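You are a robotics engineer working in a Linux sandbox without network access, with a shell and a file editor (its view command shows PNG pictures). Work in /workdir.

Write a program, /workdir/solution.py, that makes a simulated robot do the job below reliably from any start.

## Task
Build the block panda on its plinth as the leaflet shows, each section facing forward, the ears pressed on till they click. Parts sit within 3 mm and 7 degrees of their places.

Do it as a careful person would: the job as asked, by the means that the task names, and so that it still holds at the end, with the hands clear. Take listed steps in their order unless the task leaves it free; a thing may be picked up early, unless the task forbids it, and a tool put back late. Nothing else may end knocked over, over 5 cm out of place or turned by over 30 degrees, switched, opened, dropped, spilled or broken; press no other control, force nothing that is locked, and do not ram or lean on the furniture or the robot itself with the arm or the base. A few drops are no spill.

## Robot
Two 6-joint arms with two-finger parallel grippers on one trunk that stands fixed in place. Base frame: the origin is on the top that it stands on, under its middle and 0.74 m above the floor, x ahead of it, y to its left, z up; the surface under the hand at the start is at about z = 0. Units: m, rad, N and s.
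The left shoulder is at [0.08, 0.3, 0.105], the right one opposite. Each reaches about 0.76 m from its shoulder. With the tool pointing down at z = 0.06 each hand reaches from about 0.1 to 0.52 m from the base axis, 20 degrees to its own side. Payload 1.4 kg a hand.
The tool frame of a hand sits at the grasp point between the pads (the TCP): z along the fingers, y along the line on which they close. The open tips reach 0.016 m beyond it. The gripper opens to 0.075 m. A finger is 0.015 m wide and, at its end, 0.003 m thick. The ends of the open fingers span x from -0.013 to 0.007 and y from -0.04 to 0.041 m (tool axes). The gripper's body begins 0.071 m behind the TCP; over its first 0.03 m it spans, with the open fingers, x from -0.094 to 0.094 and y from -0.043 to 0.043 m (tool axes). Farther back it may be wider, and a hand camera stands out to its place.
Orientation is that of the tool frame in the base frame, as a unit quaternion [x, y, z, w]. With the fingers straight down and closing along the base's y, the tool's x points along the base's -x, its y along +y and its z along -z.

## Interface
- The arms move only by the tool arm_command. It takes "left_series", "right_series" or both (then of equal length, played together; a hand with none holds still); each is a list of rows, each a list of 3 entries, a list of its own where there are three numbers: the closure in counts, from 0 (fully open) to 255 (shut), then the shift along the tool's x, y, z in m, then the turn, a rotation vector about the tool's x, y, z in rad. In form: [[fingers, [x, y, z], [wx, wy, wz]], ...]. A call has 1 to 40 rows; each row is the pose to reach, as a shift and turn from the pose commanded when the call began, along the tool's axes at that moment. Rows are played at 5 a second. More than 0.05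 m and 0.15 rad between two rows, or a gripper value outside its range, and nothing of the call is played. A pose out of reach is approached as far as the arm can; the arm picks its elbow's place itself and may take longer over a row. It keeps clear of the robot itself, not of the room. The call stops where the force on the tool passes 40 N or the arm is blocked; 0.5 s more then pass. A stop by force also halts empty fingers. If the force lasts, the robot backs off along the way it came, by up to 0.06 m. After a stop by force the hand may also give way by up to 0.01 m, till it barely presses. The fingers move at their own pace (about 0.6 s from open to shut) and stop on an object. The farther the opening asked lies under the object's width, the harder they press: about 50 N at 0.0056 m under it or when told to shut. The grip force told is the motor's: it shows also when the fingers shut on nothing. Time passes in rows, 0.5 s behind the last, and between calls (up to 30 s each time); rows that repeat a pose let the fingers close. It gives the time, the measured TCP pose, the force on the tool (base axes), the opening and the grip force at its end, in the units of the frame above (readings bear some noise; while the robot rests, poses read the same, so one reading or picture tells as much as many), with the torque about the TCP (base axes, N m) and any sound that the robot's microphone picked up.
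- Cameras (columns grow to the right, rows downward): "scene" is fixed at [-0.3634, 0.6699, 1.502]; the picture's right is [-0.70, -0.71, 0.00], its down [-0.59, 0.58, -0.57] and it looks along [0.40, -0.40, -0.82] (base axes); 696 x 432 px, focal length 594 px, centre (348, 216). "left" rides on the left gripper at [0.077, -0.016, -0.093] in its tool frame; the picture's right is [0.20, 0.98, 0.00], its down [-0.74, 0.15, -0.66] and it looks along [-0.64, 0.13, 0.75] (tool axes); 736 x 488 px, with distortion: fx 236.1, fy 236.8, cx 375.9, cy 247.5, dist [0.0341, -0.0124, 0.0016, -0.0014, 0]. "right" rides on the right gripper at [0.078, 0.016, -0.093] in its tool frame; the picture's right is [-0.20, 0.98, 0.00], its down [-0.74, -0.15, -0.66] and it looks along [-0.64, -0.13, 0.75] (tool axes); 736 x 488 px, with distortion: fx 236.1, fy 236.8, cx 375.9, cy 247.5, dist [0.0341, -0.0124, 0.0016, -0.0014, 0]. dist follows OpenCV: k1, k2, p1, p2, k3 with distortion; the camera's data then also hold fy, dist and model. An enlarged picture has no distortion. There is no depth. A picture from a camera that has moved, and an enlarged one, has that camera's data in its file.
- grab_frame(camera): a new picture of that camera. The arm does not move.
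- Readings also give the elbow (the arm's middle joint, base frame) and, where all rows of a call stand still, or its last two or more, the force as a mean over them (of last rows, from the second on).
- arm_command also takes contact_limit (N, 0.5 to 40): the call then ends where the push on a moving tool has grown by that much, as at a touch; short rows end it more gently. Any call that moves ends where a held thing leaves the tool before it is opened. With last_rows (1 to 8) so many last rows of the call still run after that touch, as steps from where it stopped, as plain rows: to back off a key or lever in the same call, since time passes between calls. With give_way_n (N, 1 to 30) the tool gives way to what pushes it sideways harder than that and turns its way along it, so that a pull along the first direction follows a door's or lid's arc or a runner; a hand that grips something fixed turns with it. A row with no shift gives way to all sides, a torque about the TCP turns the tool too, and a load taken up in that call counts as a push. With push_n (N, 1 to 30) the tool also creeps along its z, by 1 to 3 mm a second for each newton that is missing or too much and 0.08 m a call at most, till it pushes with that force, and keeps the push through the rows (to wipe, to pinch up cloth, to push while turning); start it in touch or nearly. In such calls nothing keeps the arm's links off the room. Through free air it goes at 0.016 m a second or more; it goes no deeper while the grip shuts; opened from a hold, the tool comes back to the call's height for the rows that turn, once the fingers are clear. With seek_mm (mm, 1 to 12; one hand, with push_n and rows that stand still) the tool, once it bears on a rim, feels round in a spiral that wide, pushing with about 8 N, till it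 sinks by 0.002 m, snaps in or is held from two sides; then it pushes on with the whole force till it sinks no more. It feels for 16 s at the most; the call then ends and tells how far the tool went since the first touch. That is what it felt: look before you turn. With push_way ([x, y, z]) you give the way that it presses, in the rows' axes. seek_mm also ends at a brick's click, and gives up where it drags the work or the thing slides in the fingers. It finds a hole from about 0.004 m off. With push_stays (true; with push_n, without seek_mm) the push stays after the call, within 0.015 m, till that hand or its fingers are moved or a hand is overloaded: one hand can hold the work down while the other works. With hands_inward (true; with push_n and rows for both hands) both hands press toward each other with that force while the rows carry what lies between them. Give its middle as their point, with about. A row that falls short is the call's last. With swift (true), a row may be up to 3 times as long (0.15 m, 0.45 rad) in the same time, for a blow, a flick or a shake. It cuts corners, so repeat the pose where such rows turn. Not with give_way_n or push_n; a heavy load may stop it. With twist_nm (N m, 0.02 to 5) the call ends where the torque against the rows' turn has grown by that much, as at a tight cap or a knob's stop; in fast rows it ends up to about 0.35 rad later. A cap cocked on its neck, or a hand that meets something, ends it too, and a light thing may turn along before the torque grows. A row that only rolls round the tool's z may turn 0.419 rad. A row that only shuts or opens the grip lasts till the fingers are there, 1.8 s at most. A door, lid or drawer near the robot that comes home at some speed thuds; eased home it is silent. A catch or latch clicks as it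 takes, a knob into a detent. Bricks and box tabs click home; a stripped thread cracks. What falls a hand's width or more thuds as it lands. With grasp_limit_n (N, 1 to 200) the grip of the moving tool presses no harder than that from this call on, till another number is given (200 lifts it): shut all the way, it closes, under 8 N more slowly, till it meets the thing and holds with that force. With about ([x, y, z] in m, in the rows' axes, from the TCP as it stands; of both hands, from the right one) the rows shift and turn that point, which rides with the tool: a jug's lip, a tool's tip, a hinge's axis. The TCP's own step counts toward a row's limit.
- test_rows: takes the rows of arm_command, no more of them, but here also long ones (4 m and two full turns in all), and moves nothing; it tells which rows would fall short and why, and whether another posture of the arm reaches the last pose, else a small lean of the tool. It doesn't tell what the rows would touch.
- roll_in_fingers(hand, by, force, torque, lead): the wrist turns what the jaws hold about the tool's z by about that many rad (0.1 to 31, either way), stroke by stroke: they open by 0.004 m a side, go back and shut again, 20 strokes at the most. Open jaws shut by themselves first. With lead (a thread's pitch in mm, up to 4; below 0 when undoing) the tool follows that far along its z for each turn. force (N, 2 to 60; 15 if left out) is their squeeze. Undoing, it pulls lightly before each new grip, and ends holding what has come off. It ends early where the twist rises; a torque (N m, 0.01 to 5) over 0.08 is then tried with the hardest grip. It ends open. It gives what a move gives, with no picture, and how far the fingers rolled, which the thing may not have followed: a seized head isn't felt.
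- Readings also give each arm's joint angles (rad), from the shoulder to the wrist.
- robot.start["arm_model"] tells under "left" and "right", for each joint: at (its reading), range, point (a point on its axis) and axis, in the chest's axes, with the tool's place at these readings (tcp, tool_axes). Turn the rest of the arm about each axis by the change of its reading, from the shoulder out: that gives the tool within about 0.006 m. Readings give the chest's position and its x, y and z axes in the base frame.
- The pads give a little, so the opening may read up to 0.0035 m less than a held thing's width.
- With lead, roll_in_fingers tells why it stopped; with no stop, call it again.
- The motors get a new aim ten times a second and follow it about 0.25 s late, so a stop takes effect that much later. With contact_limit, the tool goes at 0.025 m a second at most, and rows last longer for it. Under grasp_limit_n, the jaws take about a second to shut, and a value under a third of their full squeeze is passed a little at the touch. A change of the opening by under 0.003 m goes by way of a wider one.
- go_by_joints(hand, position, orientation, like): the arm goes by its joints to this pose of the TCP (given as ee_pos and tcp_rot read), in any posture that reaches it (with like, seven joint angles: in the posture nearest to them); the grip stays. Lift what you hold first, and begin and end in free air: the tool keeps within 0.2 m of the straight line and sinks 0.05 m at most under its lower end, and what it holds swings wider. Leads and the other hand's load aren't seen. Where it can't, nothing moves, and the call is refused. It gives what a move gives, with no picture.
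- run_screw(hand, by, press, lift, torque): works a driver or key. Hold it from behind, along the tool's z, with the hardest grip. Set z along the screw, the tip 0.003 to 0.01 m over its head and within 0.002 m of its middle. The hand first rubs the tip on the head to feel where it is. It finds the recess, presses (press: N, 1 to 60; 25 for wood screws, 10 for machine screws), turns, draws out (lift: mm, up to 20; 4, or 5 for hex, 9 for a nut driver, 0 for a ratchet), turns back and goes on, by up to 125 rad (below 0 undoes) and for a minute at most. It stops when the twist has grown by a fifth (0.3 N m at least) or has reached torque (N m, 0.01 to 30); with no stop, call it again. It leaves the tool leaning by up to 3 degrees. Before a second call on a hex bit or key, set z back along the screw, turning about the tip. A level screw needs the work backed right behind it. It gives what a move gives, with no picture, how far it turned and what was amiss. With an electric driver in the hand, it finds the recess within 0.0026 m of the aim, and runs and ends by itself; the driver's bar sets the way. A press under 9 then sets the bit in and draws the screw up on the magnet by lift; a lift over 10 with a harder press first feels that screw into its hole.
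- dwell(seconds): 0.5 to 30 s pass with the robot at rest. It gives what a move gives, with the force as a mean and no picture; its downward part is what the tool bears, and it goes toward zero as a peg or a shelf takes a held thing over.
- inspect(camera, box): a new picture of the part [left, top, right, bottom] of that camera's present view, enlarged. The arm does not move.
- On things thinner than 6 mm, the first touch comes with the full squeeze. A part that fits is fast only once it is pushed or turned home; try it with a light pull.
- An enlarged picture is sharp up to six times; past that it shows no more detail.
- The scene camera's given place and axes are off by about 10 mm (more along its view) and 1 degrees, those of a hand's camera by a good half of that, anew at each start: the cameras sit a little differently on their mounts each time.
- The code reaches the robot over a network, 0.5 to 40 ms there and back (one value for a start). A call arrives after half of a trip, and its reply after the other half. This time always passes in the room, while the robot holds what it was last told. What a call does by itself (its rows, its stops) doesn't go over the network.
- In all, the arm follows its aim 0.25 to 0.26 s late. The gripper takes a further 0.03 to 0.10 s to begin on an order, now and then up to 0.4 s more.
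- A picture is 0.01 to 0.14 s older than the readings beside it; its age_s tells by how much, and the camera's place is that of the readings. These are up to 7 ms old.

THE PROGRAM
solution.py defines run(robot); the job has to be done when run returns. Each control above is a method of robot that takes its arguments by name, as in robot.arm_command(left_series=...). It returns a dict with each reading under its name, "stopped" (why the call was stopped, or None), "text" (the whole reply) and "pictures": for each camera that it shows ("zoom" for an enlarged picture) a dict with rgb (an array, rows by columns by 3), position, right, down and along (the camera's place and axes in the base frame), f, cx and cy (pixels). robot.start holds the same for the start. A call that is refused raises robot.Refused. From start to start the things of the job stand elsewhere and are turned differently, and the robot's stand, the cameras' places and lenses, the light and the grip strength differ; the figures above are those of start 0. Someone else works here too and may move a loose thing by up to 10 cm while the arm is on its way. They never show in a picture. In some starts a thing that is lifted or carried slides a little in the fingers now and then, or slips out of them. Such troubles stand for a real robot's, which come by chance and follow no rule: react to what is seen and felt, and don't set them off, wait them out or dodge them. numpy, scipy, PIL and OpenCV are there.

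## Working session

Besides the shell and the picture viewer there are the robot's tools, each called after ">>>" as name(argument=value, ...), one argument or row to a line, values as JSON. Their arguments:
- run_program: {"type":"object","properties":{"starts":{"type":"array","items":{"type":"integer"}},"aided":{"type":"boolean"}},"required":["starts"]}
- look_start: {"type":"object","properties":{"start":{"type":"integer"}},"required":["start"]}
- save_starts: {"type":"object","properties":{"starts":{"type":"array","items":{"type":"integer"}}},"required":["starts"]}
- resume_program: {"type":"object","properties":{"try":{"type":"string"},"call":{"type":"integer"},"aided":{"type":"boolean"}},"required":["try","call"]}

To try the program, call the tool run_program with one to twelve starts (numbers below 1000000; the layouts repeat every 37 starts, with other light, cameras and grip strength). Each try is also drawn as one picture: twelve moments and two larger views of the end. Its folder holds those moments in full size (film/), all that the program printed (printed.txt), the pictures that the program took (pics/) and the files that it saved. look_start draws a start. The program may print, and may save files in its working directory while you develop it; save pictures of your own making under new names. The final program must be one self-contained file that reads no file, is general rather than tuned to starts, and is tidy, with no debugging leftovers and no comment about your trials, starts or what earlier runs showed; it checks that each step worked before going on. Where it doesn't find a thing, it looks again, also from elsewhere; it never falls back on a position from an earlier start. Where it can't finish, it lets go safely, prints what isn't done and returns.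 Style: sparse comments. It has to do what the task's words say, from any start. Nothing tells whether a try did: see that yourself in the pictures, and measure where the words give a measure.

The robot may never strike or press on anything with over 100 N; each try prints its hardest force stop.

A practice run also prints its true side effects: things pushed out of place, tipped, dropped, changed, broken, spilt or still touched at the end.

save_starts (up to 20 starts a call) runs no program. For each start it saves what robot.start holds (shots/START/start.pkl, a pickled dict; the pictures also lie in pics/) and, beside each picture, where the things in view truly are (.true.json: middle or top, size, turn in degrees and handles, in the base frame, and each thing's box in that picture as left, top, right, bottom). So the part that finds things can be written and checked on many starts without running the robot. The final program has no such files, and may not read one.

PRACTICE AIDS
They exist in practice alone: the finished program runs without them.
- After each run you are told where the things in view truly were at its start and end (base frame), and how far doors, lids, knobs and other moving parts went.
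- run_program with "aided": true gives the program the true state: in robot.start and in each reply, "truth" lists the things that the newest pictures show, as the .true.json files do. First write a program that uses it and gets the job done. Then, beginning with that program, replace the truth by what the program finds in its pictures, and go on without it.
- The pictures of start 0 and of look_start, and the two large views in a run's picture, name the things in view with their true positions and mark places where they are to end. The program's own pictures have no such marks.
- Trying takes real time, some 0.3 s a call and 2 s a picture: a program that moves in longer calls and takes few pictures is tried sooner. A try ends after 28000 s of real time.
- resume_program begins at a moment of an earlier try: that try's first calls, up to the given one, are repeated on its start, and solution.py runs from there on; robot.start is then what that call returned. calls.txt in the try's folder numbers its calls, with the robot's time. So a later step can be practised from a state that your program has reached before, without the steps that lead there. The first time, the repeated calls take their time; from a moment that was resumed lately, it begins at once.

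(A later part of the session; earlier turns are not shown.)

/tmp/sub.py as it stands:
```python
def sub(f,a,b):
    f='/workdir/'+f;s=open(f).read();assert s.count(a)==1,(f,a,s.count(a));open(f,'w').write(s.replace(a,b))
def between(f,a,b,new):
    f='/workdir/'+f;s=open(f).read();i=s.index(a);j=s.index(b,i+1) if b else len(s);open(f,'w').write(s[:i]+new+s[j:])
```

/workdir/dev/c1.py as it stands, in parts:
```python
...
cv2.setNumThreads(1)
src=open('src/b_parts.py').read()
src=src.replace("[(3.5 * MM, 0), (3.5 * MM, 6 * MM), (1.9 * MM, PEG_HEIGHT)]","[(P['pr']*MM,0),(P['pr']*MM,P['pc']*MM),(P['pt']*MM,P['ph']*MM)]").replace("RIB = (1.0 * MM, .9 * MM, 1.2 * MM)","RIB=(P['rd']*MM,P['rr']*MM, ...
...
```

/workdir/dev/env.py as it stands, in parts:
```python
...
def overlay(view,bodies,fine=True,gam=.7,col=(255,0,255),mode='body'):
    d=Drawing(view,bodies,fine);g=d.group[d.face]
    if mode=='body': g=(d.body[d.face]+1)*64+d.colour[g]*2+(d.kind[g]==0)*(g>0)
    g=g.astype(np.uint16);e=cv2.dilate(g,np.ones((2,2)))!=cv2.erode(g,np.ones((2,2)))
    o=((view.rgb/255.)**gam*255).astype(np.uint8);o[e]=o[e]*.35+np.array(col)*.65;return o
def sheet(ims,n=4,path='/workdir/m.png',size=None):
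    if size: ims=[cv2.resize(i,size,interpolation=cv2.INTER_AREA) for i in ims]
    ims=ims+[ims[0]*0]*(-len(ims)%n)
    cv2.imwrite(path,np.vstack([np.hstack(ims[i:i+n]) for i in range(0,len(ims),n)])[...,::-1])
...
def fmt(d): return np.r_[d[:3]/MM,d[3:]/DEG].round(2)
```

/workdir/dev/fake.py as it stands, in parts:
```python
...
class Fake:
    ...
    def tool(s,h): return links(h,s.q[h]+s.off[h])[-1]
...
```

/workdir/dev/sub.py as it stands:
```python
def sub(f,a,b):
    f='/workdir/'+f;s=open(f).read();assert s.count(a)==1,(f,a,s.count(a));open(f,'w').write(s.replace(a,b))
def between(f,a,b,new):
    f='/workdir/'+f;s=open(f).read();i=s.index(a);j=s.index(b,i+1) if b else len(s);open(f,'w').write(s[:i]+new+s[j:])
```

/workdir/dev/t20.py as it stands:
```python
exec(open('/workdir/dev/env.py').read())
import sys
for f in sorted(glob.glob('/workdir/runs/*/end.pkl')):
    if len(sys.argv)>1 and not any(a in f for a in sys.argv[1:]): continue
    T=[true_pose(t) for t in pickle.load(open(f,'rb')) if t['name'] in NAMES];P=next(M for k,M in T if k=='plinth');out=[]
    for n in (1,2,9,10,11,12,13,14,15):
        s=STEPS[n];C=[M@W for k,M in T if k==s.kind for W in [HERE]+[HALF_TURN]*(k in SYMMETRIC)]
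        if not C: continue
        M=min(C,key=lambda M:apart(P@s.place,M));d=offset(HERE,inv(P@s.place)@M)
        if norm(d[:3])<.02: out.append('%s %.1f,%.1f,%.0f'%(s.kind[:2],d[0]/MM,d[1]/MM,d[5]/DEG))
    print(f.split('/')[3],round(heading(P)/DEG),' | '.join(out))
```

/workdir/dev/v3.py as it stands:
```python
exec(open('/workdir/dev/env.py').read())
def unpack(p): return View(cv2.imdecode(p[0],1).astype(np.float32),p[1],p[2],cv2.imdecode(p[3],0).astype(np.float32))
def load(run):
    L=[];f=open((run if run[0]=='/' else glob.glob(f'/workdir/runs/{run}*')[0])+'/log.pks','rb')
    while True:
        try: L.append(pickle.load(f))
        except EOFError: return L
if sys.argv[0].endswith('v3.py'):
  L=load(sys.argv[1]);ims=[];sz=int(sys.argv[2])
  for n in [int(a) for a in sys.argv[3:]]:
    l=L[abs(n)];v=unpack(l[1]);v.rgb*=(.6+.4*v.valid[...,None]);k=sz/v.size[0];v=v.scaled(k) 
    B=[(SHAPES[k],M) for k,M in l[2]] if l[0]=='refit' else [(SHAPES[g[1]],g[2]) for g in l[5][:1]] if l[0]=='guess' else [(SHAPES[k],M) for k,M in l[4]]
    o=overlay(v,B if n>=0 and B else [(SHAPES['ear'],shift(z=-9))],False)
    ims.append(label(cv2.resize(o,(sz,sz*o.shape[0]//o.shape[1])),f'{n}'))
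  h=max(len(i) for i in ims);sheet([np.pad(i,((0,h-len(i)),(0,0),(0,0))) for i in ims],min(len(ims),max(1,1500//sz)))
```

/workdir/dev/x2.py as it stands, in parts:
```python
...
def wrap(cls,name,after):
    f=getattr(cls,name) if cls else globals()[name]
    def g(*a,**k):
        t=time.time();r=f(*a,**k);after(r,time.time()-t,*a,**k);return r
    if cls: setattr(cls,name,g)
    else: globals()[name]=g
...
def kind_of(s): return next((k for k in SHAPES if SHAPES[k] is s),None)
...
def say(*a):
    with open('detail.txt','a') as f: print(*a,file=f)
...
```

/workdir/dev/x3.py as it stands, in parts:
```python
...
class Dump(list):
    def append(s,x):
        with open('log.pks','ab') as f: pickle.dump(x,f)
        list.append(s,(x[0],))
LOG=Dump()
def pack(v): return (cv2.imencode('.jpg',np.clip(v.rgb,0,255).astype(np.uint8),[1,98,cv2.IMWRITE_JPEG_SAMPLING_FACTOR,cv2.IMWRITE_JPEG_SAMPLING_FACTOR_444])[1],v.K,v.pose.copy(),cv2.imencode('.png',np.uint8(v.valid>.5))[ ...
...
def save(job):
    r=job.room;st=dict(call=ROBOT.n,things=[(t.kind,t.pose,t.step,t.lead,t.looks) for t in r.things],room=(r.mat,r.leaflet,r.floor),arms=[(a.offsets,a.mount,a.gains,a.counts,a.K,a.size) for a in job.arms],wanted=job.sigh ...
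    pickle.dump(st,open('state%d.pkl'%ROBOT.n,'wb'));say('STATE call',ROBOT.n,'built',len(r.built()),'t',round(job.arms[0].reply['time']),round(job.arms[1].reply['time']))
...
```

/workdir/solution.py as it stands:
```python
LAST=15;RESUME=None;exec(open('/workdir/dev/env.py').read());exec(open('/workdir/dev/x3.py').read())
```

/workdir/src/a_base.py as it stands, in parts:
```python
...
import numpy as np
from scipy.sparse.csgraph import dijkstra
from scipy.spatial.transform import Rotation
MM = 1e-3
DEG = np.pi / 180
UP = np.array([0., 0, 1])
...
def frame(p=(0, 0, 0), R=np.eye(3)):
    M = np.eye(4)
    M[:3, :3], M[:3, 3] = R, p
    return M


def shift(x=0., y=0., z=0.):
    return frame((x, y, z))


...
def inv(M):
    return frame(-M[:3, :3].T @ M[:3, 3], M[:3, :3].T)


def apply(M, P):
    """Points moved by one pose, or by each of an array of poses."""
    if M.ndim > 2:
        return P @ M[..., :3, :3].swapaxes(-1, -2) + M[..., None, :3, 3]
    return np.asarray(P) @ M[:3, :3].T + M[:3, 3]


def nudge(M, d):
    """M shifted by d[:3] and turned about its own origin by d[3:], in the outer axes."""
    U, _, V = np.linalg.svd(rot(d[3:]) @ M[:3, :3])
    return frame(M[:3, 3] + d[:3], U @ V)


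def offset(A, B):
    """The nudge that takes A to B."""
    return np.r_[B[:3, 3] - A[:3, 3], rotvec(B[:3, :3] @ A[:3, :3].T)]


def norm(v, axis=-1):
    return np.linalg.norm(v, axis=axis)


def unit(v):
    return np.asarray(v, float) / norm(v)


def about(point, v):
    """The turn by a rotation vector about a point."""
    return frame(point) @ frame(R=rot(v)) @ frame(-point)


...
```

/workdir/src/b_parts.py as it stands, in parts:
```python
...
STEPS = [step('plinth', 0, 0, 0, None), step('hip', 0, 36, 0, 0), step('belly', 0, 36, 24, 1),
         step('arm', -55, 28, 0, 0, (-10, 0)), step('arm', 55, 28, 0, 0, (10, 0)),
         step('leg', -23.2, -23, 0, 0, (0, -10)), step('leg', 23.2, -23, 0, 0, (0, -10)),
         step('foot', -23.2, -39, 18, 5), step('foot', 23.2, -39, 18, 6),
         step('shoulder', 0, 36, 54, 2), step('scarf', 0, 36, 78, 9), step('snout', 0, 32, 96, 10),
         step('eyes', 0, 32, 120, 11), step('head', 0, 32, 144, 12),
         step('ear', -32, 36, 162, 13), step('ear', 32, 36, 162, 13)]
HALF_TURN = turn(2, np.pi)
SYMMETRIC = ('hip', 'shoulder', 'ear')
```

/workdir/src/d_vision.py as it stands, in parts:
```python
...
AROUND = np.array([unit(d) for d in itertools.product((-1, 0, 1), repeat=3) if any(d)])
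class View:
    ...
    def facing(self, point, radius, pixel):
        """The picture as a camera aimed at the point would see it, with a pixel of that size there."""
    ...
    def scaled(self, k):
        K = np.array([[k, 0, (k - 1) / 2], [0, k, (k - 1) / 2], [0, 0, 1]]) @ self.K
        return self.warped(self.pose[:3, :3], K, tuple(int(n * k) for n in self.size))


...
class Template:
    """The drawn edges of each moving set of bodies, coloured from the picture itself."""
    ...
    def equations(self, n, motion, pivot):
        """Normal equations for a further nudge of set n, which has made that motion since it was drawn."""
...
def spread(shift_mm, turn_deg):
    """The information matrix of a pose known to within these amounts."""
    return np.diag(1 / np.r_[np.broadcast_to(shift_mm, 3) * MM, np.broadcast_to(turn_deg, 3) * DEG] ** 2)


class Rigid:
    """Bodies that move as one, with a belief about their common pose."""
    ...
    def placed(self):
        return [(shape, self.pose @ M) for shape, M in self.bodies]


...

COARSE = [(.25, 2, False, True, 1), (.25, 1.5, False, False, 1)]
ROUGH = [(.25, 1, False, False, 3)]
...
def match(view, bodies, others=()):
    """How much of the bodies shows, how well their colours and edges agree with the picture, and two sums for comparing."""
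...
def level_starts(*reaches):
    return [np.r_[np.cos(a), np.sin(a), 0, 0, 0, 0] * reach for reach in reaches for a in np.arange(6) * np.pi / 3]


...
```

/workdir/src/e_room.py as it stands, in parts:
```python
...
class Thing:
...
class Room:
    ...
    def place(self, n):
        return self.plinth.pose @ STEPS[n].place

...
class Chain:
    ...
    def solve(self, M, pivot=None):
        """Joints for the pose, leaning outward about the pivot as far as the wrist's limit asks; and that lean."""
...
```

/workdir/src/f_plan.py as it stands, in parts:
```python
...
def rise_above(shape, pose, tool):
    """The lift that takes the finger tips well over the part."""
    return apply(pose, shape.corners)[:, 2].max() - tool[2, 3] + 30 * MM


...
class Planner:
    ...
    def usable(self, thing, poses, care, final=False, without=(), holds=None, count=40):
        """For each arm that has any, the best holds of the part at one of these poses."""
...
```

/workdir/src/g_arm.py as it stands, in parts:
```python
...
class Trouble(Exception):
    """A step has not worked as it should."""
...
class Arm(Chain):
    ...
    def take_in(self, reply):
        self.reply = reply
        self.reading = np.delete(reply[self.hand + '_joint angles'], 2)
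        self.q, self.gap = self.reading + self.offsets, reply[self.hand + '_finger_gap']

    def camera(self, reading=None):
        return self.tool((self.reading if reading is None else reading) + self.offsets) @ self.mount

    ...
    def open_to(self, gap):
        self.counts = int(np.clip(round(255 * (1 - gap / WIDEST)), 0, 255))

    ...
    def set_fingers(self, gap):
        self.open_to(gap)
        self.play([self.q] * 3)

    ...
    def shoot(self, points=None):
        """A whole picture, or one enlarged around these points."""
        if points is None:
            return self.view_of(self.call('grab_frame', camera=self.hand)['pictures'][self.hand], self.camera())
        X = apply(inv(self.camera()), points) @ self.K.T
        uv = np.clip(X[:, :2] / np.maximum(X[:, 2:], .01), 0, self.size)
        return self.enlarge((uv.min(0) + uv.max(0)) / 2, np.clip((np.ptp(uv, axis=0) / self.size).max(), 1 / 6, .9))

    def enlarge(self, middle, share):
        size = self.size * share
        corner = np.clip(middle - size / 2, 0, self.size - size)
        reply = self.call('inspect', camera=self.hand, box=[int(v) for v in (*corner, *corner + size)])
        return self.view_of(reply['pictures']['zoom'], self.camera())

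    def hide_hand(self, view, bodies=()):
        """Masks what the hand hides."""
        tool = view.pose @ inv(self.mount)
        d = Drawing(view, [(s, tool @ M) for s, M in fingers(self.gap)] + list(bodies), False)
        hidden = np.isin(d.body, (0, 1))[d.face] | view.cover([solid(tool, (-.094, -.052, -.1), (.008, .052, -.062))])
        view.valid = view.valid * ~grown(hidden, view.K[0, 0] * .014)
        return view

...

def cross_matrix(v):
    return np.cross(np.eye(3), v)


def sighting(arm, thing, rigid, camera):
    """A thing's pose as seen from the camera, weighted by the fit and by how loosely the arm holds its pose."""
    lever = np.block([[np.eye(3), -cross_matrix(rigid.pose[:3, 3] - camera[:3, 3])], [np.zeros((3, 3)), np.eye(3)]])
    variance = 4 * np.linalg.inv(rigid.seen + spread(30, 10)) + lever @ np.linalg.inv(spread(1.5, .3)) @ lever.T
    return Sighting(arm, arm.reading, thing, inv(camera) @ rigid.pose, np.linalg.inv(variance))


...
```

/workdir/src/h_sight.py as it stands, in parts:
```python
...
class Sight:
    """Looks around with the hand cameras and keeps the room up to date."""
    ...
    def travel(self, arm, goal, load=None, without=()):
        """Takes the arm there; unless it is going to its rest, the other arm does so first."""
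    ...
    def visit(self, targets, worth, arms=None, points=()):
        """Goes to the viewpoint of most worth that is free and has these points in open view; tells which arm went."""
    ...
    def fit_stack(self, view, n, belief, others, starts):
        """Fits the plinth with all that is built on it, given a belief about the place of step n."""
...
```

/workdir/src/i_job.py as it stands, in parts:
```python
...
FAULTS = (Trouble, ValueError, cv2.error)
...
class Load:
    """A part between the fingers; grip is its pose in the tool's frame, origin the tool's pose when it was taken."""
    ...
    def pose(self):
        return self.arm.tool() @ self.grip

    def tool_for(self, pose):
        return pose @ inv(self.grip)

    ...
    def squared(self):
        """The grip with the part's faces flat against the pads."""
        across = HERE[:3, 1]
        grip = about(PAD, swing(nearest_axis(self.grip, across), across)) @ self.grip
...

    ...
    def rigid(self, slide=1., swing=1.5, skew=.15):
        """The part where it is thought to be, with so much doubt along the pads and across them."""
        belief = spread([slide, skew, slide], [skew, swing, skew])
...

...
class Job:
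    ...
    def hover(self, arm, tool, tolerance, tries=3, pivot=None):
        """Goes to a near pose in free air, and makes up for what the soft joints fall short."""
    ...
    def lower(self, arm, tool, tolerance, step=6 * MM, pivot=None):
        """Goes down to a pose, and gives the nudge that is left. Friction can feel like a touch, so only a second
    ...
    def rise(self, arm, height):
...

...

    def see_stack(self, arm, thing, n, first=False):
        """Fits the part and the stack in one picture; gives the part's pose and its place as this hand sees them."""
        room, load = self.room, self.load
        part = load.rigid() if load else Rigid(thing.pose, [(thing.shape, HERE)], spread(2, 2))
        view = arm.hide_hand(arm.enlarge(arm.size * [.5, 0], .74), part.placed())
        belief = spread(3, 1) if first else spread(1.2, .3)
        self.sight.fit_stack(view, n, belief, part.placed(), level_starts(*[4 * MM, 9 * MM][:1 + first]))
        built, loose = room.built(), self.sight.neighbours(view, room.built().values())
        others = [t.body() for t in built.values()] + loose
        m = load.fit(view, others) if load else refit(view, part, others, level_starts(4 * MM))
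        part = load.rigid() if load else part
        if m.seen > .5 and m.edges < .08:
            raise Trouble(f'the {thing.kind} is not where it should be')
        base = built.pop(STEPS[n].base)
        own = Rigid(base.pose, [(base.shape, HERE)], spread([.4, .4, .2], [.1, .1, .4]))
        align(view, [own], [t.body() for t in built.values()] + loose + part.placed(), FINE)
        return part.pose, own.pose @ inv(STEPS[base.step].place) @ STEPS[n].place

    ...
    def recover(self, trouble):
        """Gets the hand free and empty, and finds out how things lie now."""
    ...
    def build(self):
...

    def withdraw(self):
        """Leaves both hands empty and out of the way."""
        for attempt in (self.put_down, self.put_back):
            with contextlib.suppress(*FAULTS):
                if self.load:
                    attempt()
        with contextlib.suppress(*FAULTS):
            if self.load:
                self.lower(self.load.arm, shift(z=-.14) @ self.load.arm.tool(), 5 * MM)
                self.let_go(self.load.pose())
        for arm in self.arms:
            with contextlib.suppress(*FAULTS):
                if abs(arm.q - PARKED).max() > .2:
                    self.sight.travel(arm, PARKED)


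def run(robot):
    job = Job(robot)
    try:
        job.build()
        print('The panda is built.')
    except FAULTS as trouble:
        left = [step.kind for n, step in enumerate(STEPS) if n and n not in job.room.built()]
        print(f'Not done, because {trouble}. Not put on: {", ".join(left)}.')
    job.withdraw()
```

```bash
cd /workdir; python - <<'EOF'
exec(open('/workdir/dev/sub.py').read())
sub('src/a_base.py',"from scipy.sparse.csgraph","from scipy.linalg import block_diag\nfrom scipy.sparse.csgraph")
sub('src/a_base.py',"def norm(v, axis=-1):",'''def lever(arm):
    """The matrix that turns a nudge about one point into the same nudge about a point that far away."""
    return np.block([[np.eye(3), np.cross(arm, np.eye(3))], [np.zeros((3, 3)), np.eye(3)]])


def norm(v, axis=-1):''')
sub('src/g_arm.py','''def cross_matrix(v):
    return np.cross(np.eye(3), v)


''','')
sub('src/g_arm.py','''    lever = np.block([[np.eye(3), -cross_matrix(rigid.pose[:3, 3] - camera[:3, 3])], [np.zeros((3, 3)), np.eye(3)]])
    variance = 4 * np.linalg.inv(rigid.seen + spread(30, 10)) + lever @ np.linalg.inv(spread(1.5, .3)) @ lever.T
''','''    L = lever(rigid.pose[:3, 3] - camera[:3, 3])
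    variance = 4 * np.linalg.inv(rigid.seen + spread(30, 10)) + L @ np.linalg.inv(spread(1.5, .3)) @ L.T
''')
sub('src/d_vision.py','''COARSE = [''','''def align_jointly(views, rigids):
    """Moves the rigids, of one body each, and the cameras till the drawings fit all the pictures."""
    first = 6 * len(views)
    for blur in [2.5] * 3 + [1.5] * 4 + [1] * 5:
        H = block_diag(*[spread(3, 1)] * len(views), *[r.belief for r in rigids])
        g = np.concatenate([np.zeros(first), *[r.belief @ offset(r.pose, r.expected) for r in rigids]])
        for v, view in enumerate(views):
            template = Template(view, [r.placed()[0] for r in rigids], np.arange(len(rigids)), blur, True)
            for n, r in enumerate(rigids):
                seen, pull = template.equations(n, HERE, r.pose[:3, 3])
                J, k = np.c_[lever(r.pose[:3, 3]), np.eye(6)], np.r_[6 * v + np.arange(6), first + 6 * n + np.arange(6)]
                H[np.ix_(k, k)] += J.T @ seen @ J
                g[k] += J.T @ pull
        steps = np.linalg.solve(H, g).reshape(-1, 6)
        for view, step in zip(views, steps):
            view.pose = inv(nudge(HERE, step)) @ view.pose
        for r, step in zip(rigids, steps[len(views):]):
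            r.pose = nudge(r.pose, step)


COARSE = [''')
open('/workdir/src/h_sight.py','a').write('''
    def side_view(self, before):
        """A picture of all that is built, at right angles to those before; its pose is given in the plinth's frame."""
        plinth = self.room.plinth
        middle = apply(plinth.pose, [0, .02, .075])

        def worth(arm, Q):
            eyes = apply(inv(plinth.pose), np.array([(arm.tool(q) @ arm.mount)[:3, 3] for q in Q]) - middle + plinth.pose[:3, 3])
            side = [abs(eyes @ unit(np.cross(UP, view.pose[:3, 2]))) for view in before] or [norm(eyes[:, :2])]
            return np.minimum(np.min(side, 0) / norm(eyes), .8) ** 2 * np.minimum(norm(eyes), .32)

        arm = self.visit([middle], worth, points=[middle + .13 * UP])
        if not arm:
            raise Trouble('no camera gets a view of the panda')
        outline = np.concatenate([apply(t.pose, t.shape.corners) for t in self.room.built().values()])
        view = arm.hide_hand(arm.shoot((outline[:, None] + .015 * AROUND).reshape(-1, 3))).facing(middle, .15, .5 * MM)
        self.fit_stack(view, SHOULDER, spread(6, 1), [], level_starts(6 * MM))
        view.pose = inv(plinth.pose) @ view.pose
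        return view

    def audit(self):
        """Measures the built parts from two sides; tells for each step how far it is off, and by what angle."""
        built, views = self.room.built(), []
        for _ in range(2):
            views.append(self.side_view(views))
        rigids = {n: Rigid(STEPS[n].place, [(t.shape, HERE)], spread([2, 2, .3], [.15, .15, 2]) * (1 if n else 1e4))
                  for n, t in built.items()}
        align_jointly(views, list(rigids.values()))
        errors = {}
        for n, r in rigids.items():
            built[n].pose = self.room.plinth.pose @ r.pose if n else self.room.plinth.pose
            others = [other.placed()[0] for other in rigids.values() if other is not r]
            shown = [m.edges for m in (match(view, r.placed(), others) for view in views) if m.seen > .3]
            d = offset(STEPS[n].place, r.pose)
            errors[n] = (np.inf if max(shown, default=1) < .05 else norm(d[:3])), norm(d[3:])
        return errors
''')
sub('src/b_parts.py',"HALF_TURN = turn","SHOULDER, HEAD = 9, 13\nHALF_TURN = turn")
between('src/i_job.py','''    def see_stack(''','''        built, loose = room.built()''','''    def view_stack(self, arm, n, first, others=()):
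        """Takes a picture from over the place of step n, and finds in it what is built."""
        view = arm.hide_hand(arm.enlarge(arm.size * [.5, 0], .74), others)
        belief = spread(3, 1) if first else spread(1.2, .3)
        self.sight.fit_stack(view, n, belief, list(others), level_starts(*[4 * MM, 9 * MM][:1 + first]))
        return view

    def see_stack(self, arm, thing, n, first=False):
        """Fits the part and the stack in one picture; gives the part's pose and its place as this hand sees them."""
        room, load = self.room, self.load
        part = load.rigid() if load else Rigid(thing.pose, [(thing.shape, HERE)], spread(2, 2))
        view = self.view_stack(arm, n, first, part.placed())
''')
sub('src/i_job.py','''    def withdraw(self):''','''    def straighten(self):
        """Draws the head over its place; the layers under it follow within the play of their pegs."""
        head = self.room.built()[HEAD]
        plans = [Plan(head, arm, holds[0], care, None, True, holds[0]['cost'] + care.lean / DEG) for care in CARES[:2]
                 for arm, holds in self.planner.usable(head, [head.pose], care, True, count=1).items()]
        if not plans:
            raise Trouble('there is no way to take hold of the head')
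        _, arm, hold, care, *_ = min(plans, key=lambda p: p.cost)
        height, gap = rise_above(head.shape, head.pose, head.pose @ hold['pose']), hold['width'] + 2 * care.play
        arm.open_to(gap)
        self.sight.travel(arm, arm.solve(shift(z=height) @ head.pose @ hold['pose'])[0])
        self.view_stack(arm, HEAD, True)
        self.hover(arm, shift(z=height - 9 * MM) @ head.pose @ hold['pose'], .4 * care.play)
        if norm(self.lower(arm, head.pose @ hold['pose'], 1.5 * MM)) > 4.5 * MM:
            raise Trouble('the fingers do not get round the head')
        self.view_stack(arm, HEAD, False)
        load = Load(arm, head, arm.tool(), care.play)
        load.grip = load.squared()
        try:
            arm.set_fingers(hold['width'] - 4 * MM)
            self.hover(arm, load.tool_for(self.room.place(HEAD)), .6 * MM, 4)
            head.pose = self.room.place(HEAD)
        finally:
            arm.set_fingers(gap)
        self.rise(arm, height)

    def finish(self):
        """Measures the panda and straightens it as long as it leans; tells which parts are not in their places."""
        for attempts_left in range(4, -1, -1):
            try:
                errors = self.sight.audit()
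                lean = max([far for n, (far, _) in errors.items() if n >= SHOULDER and far < 8 * MM], default=0)
                if lean < (2.1 if attempts_left > 2 else 2.6) * MM or not attempts_left:
                    return [STEPS[n].kind for n, (far, angle) in errors.items() if far > 3 * MM or angle > 7 * DEG]
                self.straighten()
            except FAULTS as trouble:
                print(f'Final check: {trouble}.')
                with contextlib.suppress(*FAULTS):
                    self.recover(trouble)
        raise Trouble('the panda could not be measured')

    def withdraw(self):''')
between('src/i_job.py','def run(robot):',None,'''def run(robot):
    job = Job(robot)
    try:
        job.build()
        astray = job.finish()
        print(f'Not done. Not in their places: {", ".join(astray)}.' if astray else 'The panda is built.')
    except FAULTS as trouble:
        left = [step.kind for n, step in enumerate(STEPS) if n and n not in job.room.built()]
        print(f'Not done, because {trouble}. Not put on: {", ".join(left) or "nothing"}.')
    job.withdraw()
''')
open('/workdir/dev/x3.py','a').write('''
_aj=align_jointly
def align_jointly(views,rigids):
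    LOG.append(('joint',[pack(v) for v in views],[(kind_of(r.bodies[0][0]),r.pose) for r in rigids]));_aj(views,rigids)
    say('JOINT',len(LOG)-1,[(v.pose[:3,3].round(2)) for v in views])
def on_audit(r,dt,S):
    P=S.room.plinth.pose;say('AUDIT %.0fs'%dt,' | '.join('%s %.1f,%.1f,%.1f,%.1f'%(t.kind[:2],*fmt(offset(STEPS[n].place,inv(P)@t.pose))[[0,1,2,5]]) for n,t in sorted(S.room.built().items())))
    print('audit',' '.join('%.1f'%(r[n][0]/MM) for n in sorted(r)))
wrap(Sight,'audit',on_audit)
_fin=Job.finish
def finish(job): save(job);return _fin(job)
Job.finish=finish
''')
EOF
python - <<'EOF'
import numpy as np
a=np.array([1.,2,3]);w=np.array([.3,-.2,.5])
print(np.cross(a,np.eye(3))@w,np.cross(w,a))
EOF
cat > dev/build.py <<'EOF'
import glob
open('/workdir/solution.py','w').write('\n\n'.join(open(f).read() for f in sorted(glob.glob('/workdir/src/*.py'))))
EOF
cat dev/fake.py | head -70; ls runs/021_start3 | head -40 | tr '\n' ' '
```

```text
[-1.6 -0.4  0.8] [-1.6 -0.4  0.8]
"""A kinematic stand-in robot, only to shake out the program's logic offline."""
exec(open('/workdir/dev/t12.py').read().split("if __name__")[0].replace("exec(open('/workdir/dev/env.py').read());",""))
RGB={WHITE:(215,208,190),BLACK:(52,53,49),RED:(175,55,45),YELLOW:(200,150,30),GREY:(130,126,118),BROWN:(122,88,60),MAT:(72,100,72),WOOD:(178,155,118),OTHER:(190,190,185)}
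def box_shape(lo,hi,col):
    s=Shape();ring=np.array([[lo[0],lo[1]],[hi[0],lo[1]],[hi[0],hi[1]],[lo[0],hi[1]]]);s.boxes.append([lo,hi]);s.add(np.c_[ring,[hi[2]]*4],col,0,(9,9,0))
    for k in range(4): s.add(upright_quad(ring[k],ring[(k+1)%4],lo[2],hi[2]),col,2+k,(9,9,0))
    return s.finish()
del Chain.may_reach
class Fake:
    def test_rows(s,**k): return dict(text="")
    class Refused(Exception): pass
    def __init__(s,st,seed=0):
        s.rng=rng=np.random.default_rng(seed);s.room=room_of(st);s.start=d=pickle.load(open(f'/workdir/shots/{st}/start.pkl','rb'));s.t=0;s.calls=0
        s.q={h:np.delete(d[h+'_joint angles'],2) for h in HANDS};s.off={h:rng.normal(size=6)*2*DEG for h in HANDS};s.gap=dict.fromkeys(HANDS,.075);s.held={}
        s.mount={h:nudge(inv(links(h,s.q[h])[-1])@pic_view(d['pictures'][h]).pose,rng.normal(size=6)*[.003,.003,.003,.008,.008,.008]) for h in HANDS}
        s.K=pic_view(d['pictures']['left']).K;s.leaf=[(box_shape((0,y,z),(.005,y+.042,z+.03),WHITE),s.room.leaflet@turn(1,LEAFLET_LEAN)) for y in np.arange(-.21,.2,.042) for z in np.arange(0,.29,.03)];s.hook=None;s.worst=1
    def tool(s,h): return links(h,s.q[h]+s.off[h])[-1]
    def draw(s,h,K,R=np.eye(3)):
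        v=View(np.zeros((488,736,3),np.float32),K,s.tool(h)@s.mount[h]@frame(R=R));px=np.moveaxis(np.indices((488,736))[::-1],0,-1)
        g=v.on_level(px,.009);im=np.empty((488,736,3),np.float32);im[:]=RGB[WOOD];im[(abs(apply(inv(s.room.mat),g))[...,:2]<MAT_SIZE[:2]/2).all(2)]=RGB[MAT];im[(g[...,0]<-.08)|(g[...,0]>.74)]=RGB[OTHER]
        im[v.cover([solid(s.room.leaflet@turn(1,LEAFLET_LEAN),(0,-.21,0),(.004,.21,.3))])]=RGB[WHITE]
        d=Drawing(v,[t.body() for t in s.room.things]+[(f,s.tool(h)@M) for f,M in fingers(s.gap[h])],True,2)
        tab=np.float32([np.array(RGB[c])*(1 if k==0 or k==26 else .55+.37*((k*7)%11)/11) for c,k in zip(d.colour,d.kind)])[d.group][d.face]
        a=cv2.resize(np.float32(d.face>0),(736,488),interpolation=cv2.INTER_AREA)[...,None];tab[d.face==0]=0
        im=im*(1-a)+cv2.resize(tab,(736,488),interpolation=cv2.INTER_AREA);im=smooth(im,.7)+s.rng.standard_normal(im.shape,np.float32)*2
        s.calls+=1
        return dict(rgb=np.clip(im,0,255).astype(np.uint8),f=K[0,0],cx=K[0,2],cy=K[1,2])
    def grab_frame(s,camera): K=s.K.copy();K[1,1]=K[0,0];return dict(pictures={camera:s.draw(camera,K)})
    def inspect(s,camera,box):
        k=736/(box[2]-box[0]);K=np.array([[s.K[0,0]*k,0,(s.K[0,2]-box[0])*k],[0,s.K[0,0]*k,(s.K[1,2]-box[1])*k],[0,0,1]]);return dict(pictures={'zoom':s.draw(camera,K)})
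    def reply(s,stopped=None):
        r=dict(stopped=stopped,time=s.t,text='');s.calls+=1
        for h in HANDS: r.update({h+'_joint angles':np.insert(s.q[h],2,0),h+'_finger_gap':s.gap[h],h+'_ft_force':[0,0,0],h+'_finger_force':50.*(h in s.held)})
        return r
    def dwell(s,seconds): s.t+=seconds;return s.reply()
    def arm_command(s,left_series=None,right_series=None,**o):
        h,rows=('left',left_series) if left_series else ('right',right_series);A=links(h,s.q[h])[-1];last=HERE;assert 0<len(rows)<=40
        if s.hook: s.hook(s)
        for c,p,w in rows:
            M=frame(p,rot(w));d=offset(last,M);last=M;s.t+=.2
            if norm(d[:3])>.05 or norm(d[3:])>.15: raise s.Refused(str(d))
            q=joints_for(h,A@M)
            if np.isfinite(q).all(): s.q[h]=np.clip(q,JOINT_LOW,JOINT_HIGH)
            want=.075*(1-c/255);T=s.tool(h)
            if h in s.held:
                t,G=s.held[h];t.pose=T@G
                if 'contact_limit' in o:
                    B=moved(t.pose,balls(skin(t.shape.lo+[.008,.008,0],t.shape.hi-[.008,.008,0],.008),0));S=np.array([x for u in s.room.things if u is not t for x in solids(u.shape,u.pose)[:len(u.shape.boxes)]]+mat_solids(s.room.mat)+STAND[:1]);e=clearance(B,S)-.0005*0
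                    if e<-.0005:
                        s.q[h]=joints_for(h,shift(z=-e-.0005)@T)-s.off[h];t.pose=s.tool(h)@G;r=s.reply('contact');r.update({'heard':'snap'} if t.kind=='ear' else {});return r
                if want>s.gap[h]: 
                    del s.held[h];t.pose=frame(t.middle())@turn(2,heading(t.pose))@frame(-t.shape.middle) if t.upright() else t.pose
            if h not in s.held:
                if want<s.gap[h]-.001:
                    for t in s.room.things:
                        a,b=spans(t.shape,(inv(t.pose)@T)[None],PAD[None]);a,b=a[0,0],b[0,0]
                        if -s.gap[h]/2-.002<a<b<s.gap[h]/2+.002 and b-a>want:
                            t.pose=frame(-T[:3,1]*(a+b)/2)@t.pose;s.held[h]=t,inv(T)@t.pose;want=b-a
                s.gap[h]=want
            B=moved(T,hand_balls(h,s.gap[h]));e=clearance(B,s.room.obstacles([t for t,_ in s.held.values()]))
            if e<-.003 and e<s.worst-.002: s.worst=e;print('  FAKE touch %.1f'%(e/MM),h,T[:3,3].round(3))
        s.t+=.5
        return s.reply()
calls.txt detail.txt end.pkl film film.png log.pks pics printed.txt solution.py state106.pkl state123.pkl state141.pkl state165.pkl state200.pkl state226.pkl state244.pkl state265.pkl state282.pkl state309.pkl state327.pkl state345.pkl state364.pkl state385.pkl state403.pkl state420.pkl state436.pkl state513.pkl state87.pkl 
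```

```bash
cd /workdir; cat > dev/f2.py <<'EOF'
exec(open('/workdir/solution.py').read());exec(open('/workdir/dev/fake.py').read())
st=int(sys.argv[1]);os.makedirs(f'/tmp/f_start{st}',exist_ok=True);os.chdir(f'/tmp/f_start{st}');R=Fake(st,1);rng=np.random.default_rng(st)
room=R.room;pl=room.plinth;room.things=[pl];D={0:HERE}
for n,s in enumerate(STEPS[1:],1):
    D[n]=D[s.base]@about(s.place[:3,3],UP*rng.normal()*.7*DEG)@frame(np.r_[rng.normal(size=2)*.5+[.3,.2],0]*MM);t=Thing(s.kind,pl.pose@D[n]@s.place);t.step=n;room.things.append(t)
print(' | '.join('%s %.1f,%.1f,%.1f,%.1f'%(t.kind[:2],*fmt(offset(STEPS[t.step].place,inv(pl.pose)@t.pose))[[0,1,2,5]]) for t in room.things))
def survey(S):
    r=S.room;r.mat,r.leaflet=room.mat,room.leaflet;r.plinth=Thing('plinth',shift(.003,-.002,.001)@pl.pose);r.plinth.step=0;r.things.append(r.plinth);S.learning=False
    for n,s in enumerate(STEPS[1:],1): t=Thing(s.kind,r.place(n));t.step=n;r.things.append(t)
    for a in S.arms: a.offsets=R.off[a.hand]+rng.normal(size=6)*.2*DEG;a.mount=R.mount[a.hand];a.take_in(a.reply)
Sight.survey=survey
run(R)
EOF
(timeout 500 python dev/f2.py 0 > /tmp/a0 2>&1 &) ; timeout 500 python dev/f2.py 13 2>&1 | head -20; sleep 5; head -20 /tmp/a0; grep -v play /tmp/f_start13/detail.txt | cut -c1-420 | head -30
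```

```text
pl 0.0,0.0,0.0,0.0 | hi -1.2,0.7,0.0,1.3 | be -0.3,1.1,0.0,1.3 | ar 0.3,-0.1,0.0,1.3 | ar 0.5,0.0,0.0,0.4 | le 0.7,0.6,0.0,-0.2 | le 0.1,-0.7,0.0,-0.3 | fo 0.8,1.4,0.0,1.0 | fo 1.3,0.3,0.0,-0.1 | sh 0.7,0.8,0.0,1.6 | sc 0.3,1.2,0.0,2.4 | sn 0.9,1.2,0.0,3.2 | ey 1.0,1.9,0.0,2.6 | he 1.2,1.5,0.0,3.2 | ea 0.6,-0.4,0.0,3.7 | ea 1.5,3.7,0.0,2.7
audit 0.0 1.3 0.9 0.4 0.7 0.8 0.8 1.6 1.3 1.1 1.2 1.6 2.6 2.0 0.8 4.0
audit 0.0 1.1 1.0 0.4 0.7 0.9 0.7 1.6 0.4 1.1 1.0 1.4 2.5 0.5 0.9 3.4
audit 0.0 1.3 1.3 0.4 0.4 0.8 0.8 1.7 1.4 1.0 1.2 1.4 2.3 1.1 0.2 3.9
audit 0.0 1.0 1.0 0.4 0.8 0.8 0.9 1.6 1.3 1.1 0.9 1.3 2.2 1.0 1.0 3.5
audit 0.0 1.3 1.0 0.3 0.6 0.9 1.2 1.6 1.3 1.2 1.3 1.6 2.4 0.5 0.4 4.1
Not done. Not in their places: ear.
real 70 calls 64
STATE call 0 built 16 t 0 0
travel 0.0s left [0.31 0.59 0.26] [-0.  0.  0. -0.  0.  0.]
travel 0.1s right [0.32 0.02 0.22] [ 0. -0.  0.  0. -0. -0.]
  refit 0 1.3s plinth [0.93 0.99 0.48] [-4.2  0.4 -2.8 -0.6  0.4  0.5]
travel 0.0s right [ 0.31 -0.59  0.26] [-0. -0.  0. -0. -0. -0.]
travel 0.1s left [0.2  0.34 0.24] [ 0.  0. -0. -0.  0. -0.]
  refit 1 1.8s plinth [0.72 0.99 0.48] [ 0.9  3.5  2.   1.  -0.3  0.4]
JOINT 2 [array([-0.08, -0.26,  0.25]), array([-0.23,  0.11,  0.23])]
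AUDIT 13s pl 0.0,0.0,0.0,0.0 | hi -1.1,0.7,-0.2,1.3 | be -0.3,0.9,0.2,1.2 | ar 0.4,-0.1,0.0,1.2 | ar 0.6,-0.1,0.0,0.5 | le 0.6,0.5,0.1,-0.2 | le 0.0,-0.8,0.1,-0.3 | fo 0.8,1.4,-0.0,0.8 | fo 1.3,0.2,-0.0,-0.6 | sh 0.8,0.8,0.0,1.5 | sc 0.4,1.2,-0.1,2.4 | sn 1.0,1.2,-0.0,2.9 | ey 1.2,2.2,-0.1,2.2 | he 1.2,1.6,-0.1,2.9 | ea 0.7,-0.3,-0.1,3.9 | ea 1.7,3.6,-0.0,3.1
travel 0.0s left [0.31 0.26 0.23] [ 0.  0. -0.  0.  0. -0.]
  refit 3 0.7s plinth [1.02 0.99 0.54] [-0.5 -0.7  0.6 -0.2 -0.2 -0.7]
  refit 4 0.8s plinth [0.97 0.99 0.55] [ 0.3 -0.2 -0.1  0.1 -0.  -0.1]
travel 0.0s left [0.21 0.15 0.25] [ 0. -0.  0.  0. -0.  0.]
  refit 5 0.9s plinth [0.69 0.99 0.63] [ 0.5  0.1  0.7 -0.1 -0.1 -0. ]
travel 0.1s left [0.31 0.59 0.26] [-0.  0.  0. -0.  0.  0.]
travel 0.1s right [0.38 0.02 0.22] [-0.  0.  0. -0.  0.  0.]
  refit 6 1.1s plinth [0.95 0.99 0.74] [-2.1 -2.  -3.5 -0.5  0.3 -0.1]
JOINT 7 [array([-0.22, -0.04,  0.25]), array([ 0.  , -0.29,  0.23])]
AUDIT 12s pl 0.0,0.0,0.0,0.0 | hi -1.0,0.3,0.1,-0.2 | be -0.2,1.0,0.0,1.1 | ar 0.2,-0.3,0.2,1.5 | ar 0.7,-0.0,0.0,0.2 | le 0.8,0.5,0.0,-0.2 | le 0.2,-0.7,-0.1,-0.5 | fo 1.0,1.2,0.1,0.8 | fo 0.4,0.0,0.2,0.1 | sh 0.8,0.7,0.0,1.7 | sc 0.4,0.9,0.1,2.3 | sn 1.0,0.9,0.0,3.1 | ey 1.3,2.1,-0.2,2.1 | he 0.2,-0.4,0.1,0.1 | ea 0.6,-0.7,0.0,3.1 | ea 1.2,3.2,0.1,1.3
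travel 0.1s right [ 0.31 -0.59  0.26] [ 0. -0.  0. -0. -0. -0.]
travel 0.1s left [0.3  0.26 0.22] [-0. -0. -0. -0. -0. -0.]
  refit 8 0.9s plinth [1.02 0.99 0.55] [ 1.1  1.6  2.7  0.5 -0.2  0.2]
  refit 9 0.7s plinth [0.98 0.99 0.57] [ 0.1 -0.1 -0.1 -0.   0.   0. ]
travel 0.1s left [0.31 0.4  0.24] [ 0.  0.  0. -0. -0.  0.]
  refit 10 1.0s plinth [0.83 0.99 0.63] [-0.4 -0.1 -0.9 -0.   0.2 -0.4]
travel 0.1s left [0.2  0.13 0.22] [-0. -0.  0.  0. -0.  0.]
  refit 11 1.0s plinth [0.83 0.99 0.63] [ 1.1 -0.4  1.9 -0.1 -0.5  0.1]
JOINT 12 [array([-0.11,  0.23,  0.23]), array([-0.23, -0.06,  0.23])]
AUDIT 13s pl 0.0,0.0,0.0,0.0 | hi -1.2,0.5,-0.1,0.9 | be -0.4,1.2,0.3,0.8 | ar 0.4,-0.1,0.0,0.9 | ar 0.4,0.1,0.0,0.6 | le 0.6,0.5,0.1,0.0 | le -0.3,-0.7,0.2,-0.9 | fo 0.8,1.5,0.0,1.1 | fo 1.3,0.5,0.1,-0.2 | sh 0.5,0.8,0.1,1.6 | sc -0.1,1.2,-0.0,2.5 | sn 0.5,1.3,0.1,2.9 | ey 0.5,2.3,-0.2,2.1 | he -0.8,0.8,-0.0,-0.5 | ea -0.0,-0.1,-0.2,3.1 | ea 0.8,3.8,-0.1,2.7
travel 0.1s left [0.31 0.26 0.23] [ 0. -0. -0.  0.  0. -0.]
```

```bash
cd /workdir; python - <<'EOF'
exec(open('/workdir/dev/sub.py').read())
sub('src/i_job.py',"""            head.pose = self.room.place(HEAD)
        finally:
            arm.set_fingers(gap)
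        self.rise(arm, height)
""","""        finally:
            arm.set_fingers(gap)
        for n, thing in self.room.built().items():
            thing.pose = self.room.place(n)
        self.rise(arm, height)
""")
EOF
echo "LAST=15;RESUME='/workdir/runs/021_start3/state513.pkl';exec(open('/workdir/dev/env.py').read());exec(open('/workdir/dev/x3.py').read())" > solution.py
```

```text
(no output)
```

>>> resume_program(
  try="021_start3",
  call=513,
  aided=true,
)

```text
start 3: the program ran to its end; ended at 898 s after 36 calls; force stops 0; side effects: none; picture: runs/022_start3/film.png
truly, at the start (base frame, m): weighted plinth middle [0.397, 0.202, 0.022], turned -3.0 degrees; hip section middle [0.13, 0.445, 0.017], turned 143.0 degrees; belly section middle [0.378, 0.072, 0.029], turned 20.0 degrees; panda arm middle [0.345, 0.415, 0.036], turned -90.0 degrees; panda leg middle [0.39, 0.341, 0.023], turned -117.0 degrees; panda arm middle [0.384, -0.212, 0.027], turned 79.0 degrees; panda leg middle [0.093, 0.02, 0.014], turned 31.0 degrees; panda foot middle [0.354, -0.007, 0.021], turned 66.0 degrees; shoulder section middle [0.384, 0.526, 0.026], turned 114.0 degrees; panda scarf middle [0.226, 0.152, 0.023], turned -94.0 degrees; snout section middle [0.275, 0.655, 0.017], turned 22.0 degrees; eye section middle [0.417, -0.103, 0.026], turned -90.0 degrees; head top middle [0.345, -0.11, 0.023], turned -90.0 degrees; panda ear middle [0.305, 0.46, 0.021], turned -102.0 degrees; panda ear middle [0.149, 0.209, 0.012], turned -106.0 degrees; green project board middle [0.345, 0.205, 0.007], turned -90.0 degrees
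truly, at the end (base frame, m): weighted plinth middle [0.397, 0.202, 0.022], turned -4.0 degrees; hip section middle [0.4, 0.238, 0.042], turned -3.0 degrees; belly section middle [0.4, 0.234, 0.069], turned -3.0 degrees; panda arm middle [0.344, 0.234, 0.052], turned -3.0 degrees; panda leg middle [0.373, 0.181, 0.039], turned -3.0 degrees; panda foot middle [0.417, 0.162, 0.055], turned -4.0 degrees; panda arm middle [0.454, 0.226, 0.052], turned -3.0 degrees; panda leg middle [0.419, 0.178, 0.039], turned -4.0 degrees; panda foot middle [0.373, 0.165, 0.055], turned -3.0 degrees; shoulder section middle [0.4, 0.238, 0.096], turned -2.0 degrees; panda scarf middle [0.399, 0.235, 0.117], turned -3.0 degrees; snout section middle [0.399, 0.231, 0.138], turned -3.0 degrees; eye section middle [0.398, 0.236, 0.162], turned -3.0 degrees; head top middle [0.399, 0.236, 0.183], turned -3.0 degrees; panda ear middle [0.367, 0.242, 0.199], turned 176.0 degrees; panda ear middle [0.431, 0.238, 0.199], turned 176.0 degrees
audit 0.0 1.8 1.3 0.5 1.0 1.2 1.8 1.9 0.4 1.7 2.7 2.0 3.8 4.1 2.5 3.4
audit 0.0 1.6 0.9 0.7 1.3 1.0 3.0 1.6 0.3 0.8 0.7 0.7 0.9 1.3 1.0 2.0
The panda is built.
real 161 calls 548
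hip 0.5/1 (0.5/1) bel 0.7/1 (0.2/0) arm 0.6/1 (0.6/1) arm 0.5/1 (0.5/1) leg 0.8/1 (0.8/1) leg 0.7/0 (0.7/0) foo 2.0/1 (1.0/0) foo 0.8/0 (1.0/0) sho 0.5/2 (0.2/1) sca 1.1/1 (1.3/1) sno 1.1/1 (0.2/0) eye 2.4/1 (1.6/0) hea 2.1/1 (1.0/0) ear 2.0/0 (0.7/1) ear 2.4/0 (0.6/1)
```

```bash
cd /workdir; cat solution.py; sed -n '/built 16/,$p' runs/022_start3/detail.txt | cut -c1-460 | head -40; python dev/t20.py 022 | head; python - <<'EOF'
import pickle
T=pickle.load(open('/workdir/runs/022_start3/end.pkl','rb'))
print(T[0]);print(T[-3])
EOF
```

```text
LAST=15;RESUME='/workdir/runs/021_start3/state513.pkl';exec(open('/workdir/dev/env.py').read());exec(open('/workdir/dev/x3.py').read())
STATE call 529 built 16 t 834 794
  play l 8  err [-0.4 -1.   0.5 -0.2  0.6  0.5] F [ 2. -2.  3.] gap 74.5  
travel 1.4s left [0.24 0.15 0.26] [-0.4 -1.   0.5 -0.2  0.6  0.5]
  refit 9 1.6s plinth [0.88 0.99 0.25] [-1.9 -0.7 -0.8  0.1  0.5 -0.4]
  play l 11  err [ 1.5 -0.5  2.1  0.3 -0.1 -0.3] F [ 0. -0.  2.] gap 74.5  
travel 3.1s left [0.32 0.41 0.19] [ 1.5 -0.5  2.1  0.3 -0.1 -0.3]
  refit 10 2.3s plinth [0.85 0.99 0.21] [ 0.5 -2.2 -0.3 -0.1 -0.4 -0.2]
JOINT 11 [array([-0.26, -0.02,  0.26]), array([-0.2 ,  0.23,  0.19])]
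AUDIT 22s pl 0.0,0.0,0.0,0.0 | hi 1.4,-1.0,0.4,1.0 | be 0.9,-0.5,0.7,0.4 | ar 0.1,-0.3,0.4,0.6 | ar 0.4,-0.9,0.0,-0.9 | le 1.2,0.2,-0.0,0.6 | le 0.7,1.6,0.0,-0.5 | fo 1.8,0.8,0.1,0.9 | fo -0.4,0.1,-0.0,-0.3 | sh 1.6,-0.5,-0.1,1.1 | sc 2.7,0.7,0.1,1.2 | sn 1.8,0.9,0.1,1.4 | ey 3.4,1.7,-0.1,1.3 | he 3.5,2.1,-0.2,1.2 | ea 2.1,1.2,-0.2,0.9 | ea 2.2,2.7,-0.2,1.1
  play l 12  err [-0.7  0.4 -0.1 -0.2  0.1 -0.2] F [ 3. -1.  3.] gap 57.4  
travel 8.9s left [0.39 0.23 0.22] [-0.7  0.4 -0.1 -0.2  0.1 -0.2]
  refit 12 4.8s plinth [1.02 0.99 0.34] [-2.2  1.3  2.1  0.6 -0.4  0.1]
  play l 2 {'contact_limit': 20} err [ 0.3 -0.4  0.  -0.1  0.1  0. ] F [ 2. -0.  2.] gap 57.4  
  play l 8 {'contact_limit': 12} err [0.5 1.4 1.2 0.  0.1 0.2] F [ 1. -1.  1.] gap 57.4  
  refit 13 1.0s plinth [0.97 0.99 0.43] [ 0.4  1.1 -0.3 -0.  -0.1 -0. ]
  play l 3  err [-0.7 -1.2 -0.2 -0.1 -0.3 -0.2] F [1. 0. 2.] gap 47.9  
  play l 2 {'contact_limit': 20} err [ 2.4  0.8 -0.2  0.  -0.   0.5] F [ 1. -1.  0.] gap 47.9  
  play l 2 {'contact_limit': 20} err [-0.1  0.   0.1 -0.  -0.2  0. ] F [2. 0. 1.] gap 47.9  
  play l 3  err [-0.2  0.3 -0.3  0.1  0.4 -0.2] F [-1.  0. -0.] gap 56.6  
  play l 5  err [-1.8 -0.9 -0.2 -0.  -0.1 -0.2] F [-2.  2. -2.] gap 56.6  
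  play l 9  err [ 1.7 -0.8 -0.3 -0.  -0.2 -0.2] F [ 1. -2.  2.] gap 74.9  
travel 2.3s left [0.25 0.3  0.25] [ 1.7 -0.8 -0.3 -0.  -0.2 -0.2]
  refit 14 1.4s plinth [0.83 0.99 0.31] [ 1.8  2.2 -2.2 -0.2  0.3  0.2]
  play l 10  err [-2.   1.6 -0.8  0.1  0.4  0.5] F [-3. -4. -4.] gap 74.9  
travel 3.6s left [0.39 0.41 0.23] [-2.   1.6 -0.8  0.1  0.4  0.5]
  refit 15 4.5s plinth [0.94 0.99 0.31] [-3.5 -4.2 -0.1  0.6  0.1 -0.4]
JOINT 16 [array([-0.26,  0.05,  0.26]), array([-0.11,  0.27,  0.23])]
AUDIT 25s pl 0.0,0.0,0.0,0.0 | hi 0.8,-1.4,0.3,-0.6 | be 0.6,-0.6,0.3,-0.4 | ar 0.6,0.1,0.3,-0.2 | ar -0.3,-1.3,-0.0,-0.5 | le 1.0,0.2,0.1,0.3 | le 1.0,2.8,0.0,0.7 | fo 1.3,1.0,0.1,0.8 | fo -0.2,-0.2,0.0,-1.2 | sh 0.6,-0.5,0.2,0.5 | sc 0.5,0.5,0.1,0.9 | sn -0.2,0.7,-0.1,0.4 | ey -0.6,0.7,-0.1,-0.1 | he -0.3,1.1,0.5,0.2 | ea -0.2,0.9,-0.2,-0.1 | ea -0.8,1.8,-0.4,-0.4
  play l 15  err [ 1.6 -0.8 -0.9 -0.2 -0.1 -0.4] F [ 0. -0. -1.] gap 74.9  
travel 10.1s left [0.31 0.58 0.26] [ 1.6 -0.8 -0.9 -0.2 -0.1 -0.4]
022_start3 -4 hi 0.5,0.1,1 | be 0.7,0.1,1 | sh 0.5,0.1,2 | sc -0.4,1.1,1 | sn -0.1,1.1,1 | ey -1.4,2.0,1 | he -0.4,2.1,1 | ea -0.7,1.8,-0 | ea -0.6,2.3,-0
{'name': 'weighted plinth', 'centre': [0.397, 0.202, 0.022], 'size': [0.19, 0.15, 0.025], 'yaw': -4.0, 'tilt': 0, 'foot_top_z': [0.009, 0.034]}
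{'name': 'head top', 'centre': [0.399, 0.236, 0.183], 'size': [0.096, 0.048, 0.027], 'yaw': -3.0, 'tilt': 0, 'foot_top_z': [0.169, 0.196]}
```

```bash
cd /workdir; cat > dev/t22.py <<'EOF'
exec(open('/workdir/dev/v3.py').read())
L=load(sys.argv[1]);ims=[]
for l in [l for l in L if l[0]=='joint']:
    views=[unpack(p) for p in l[1]]
    rigids=[Rigid(M,[(SHAPES[k],HERE)],spread([2,2,.3],[.15,.15,2])*(1 if k!='plinth' else 1e4)) for k,M in l[2]]
    align_jointly(views,rigids)
    for v in views:
        v.rgb*=(.6+.4*v.valid[...,None]);v=v.scaled(1.25);ims.append(overlay(v,[r.placed()[0] for r in rigids],False))
sheet(ims[2:4],2)
EOF
python dev/t22.py 022 | head
```

```text
(no output)
```

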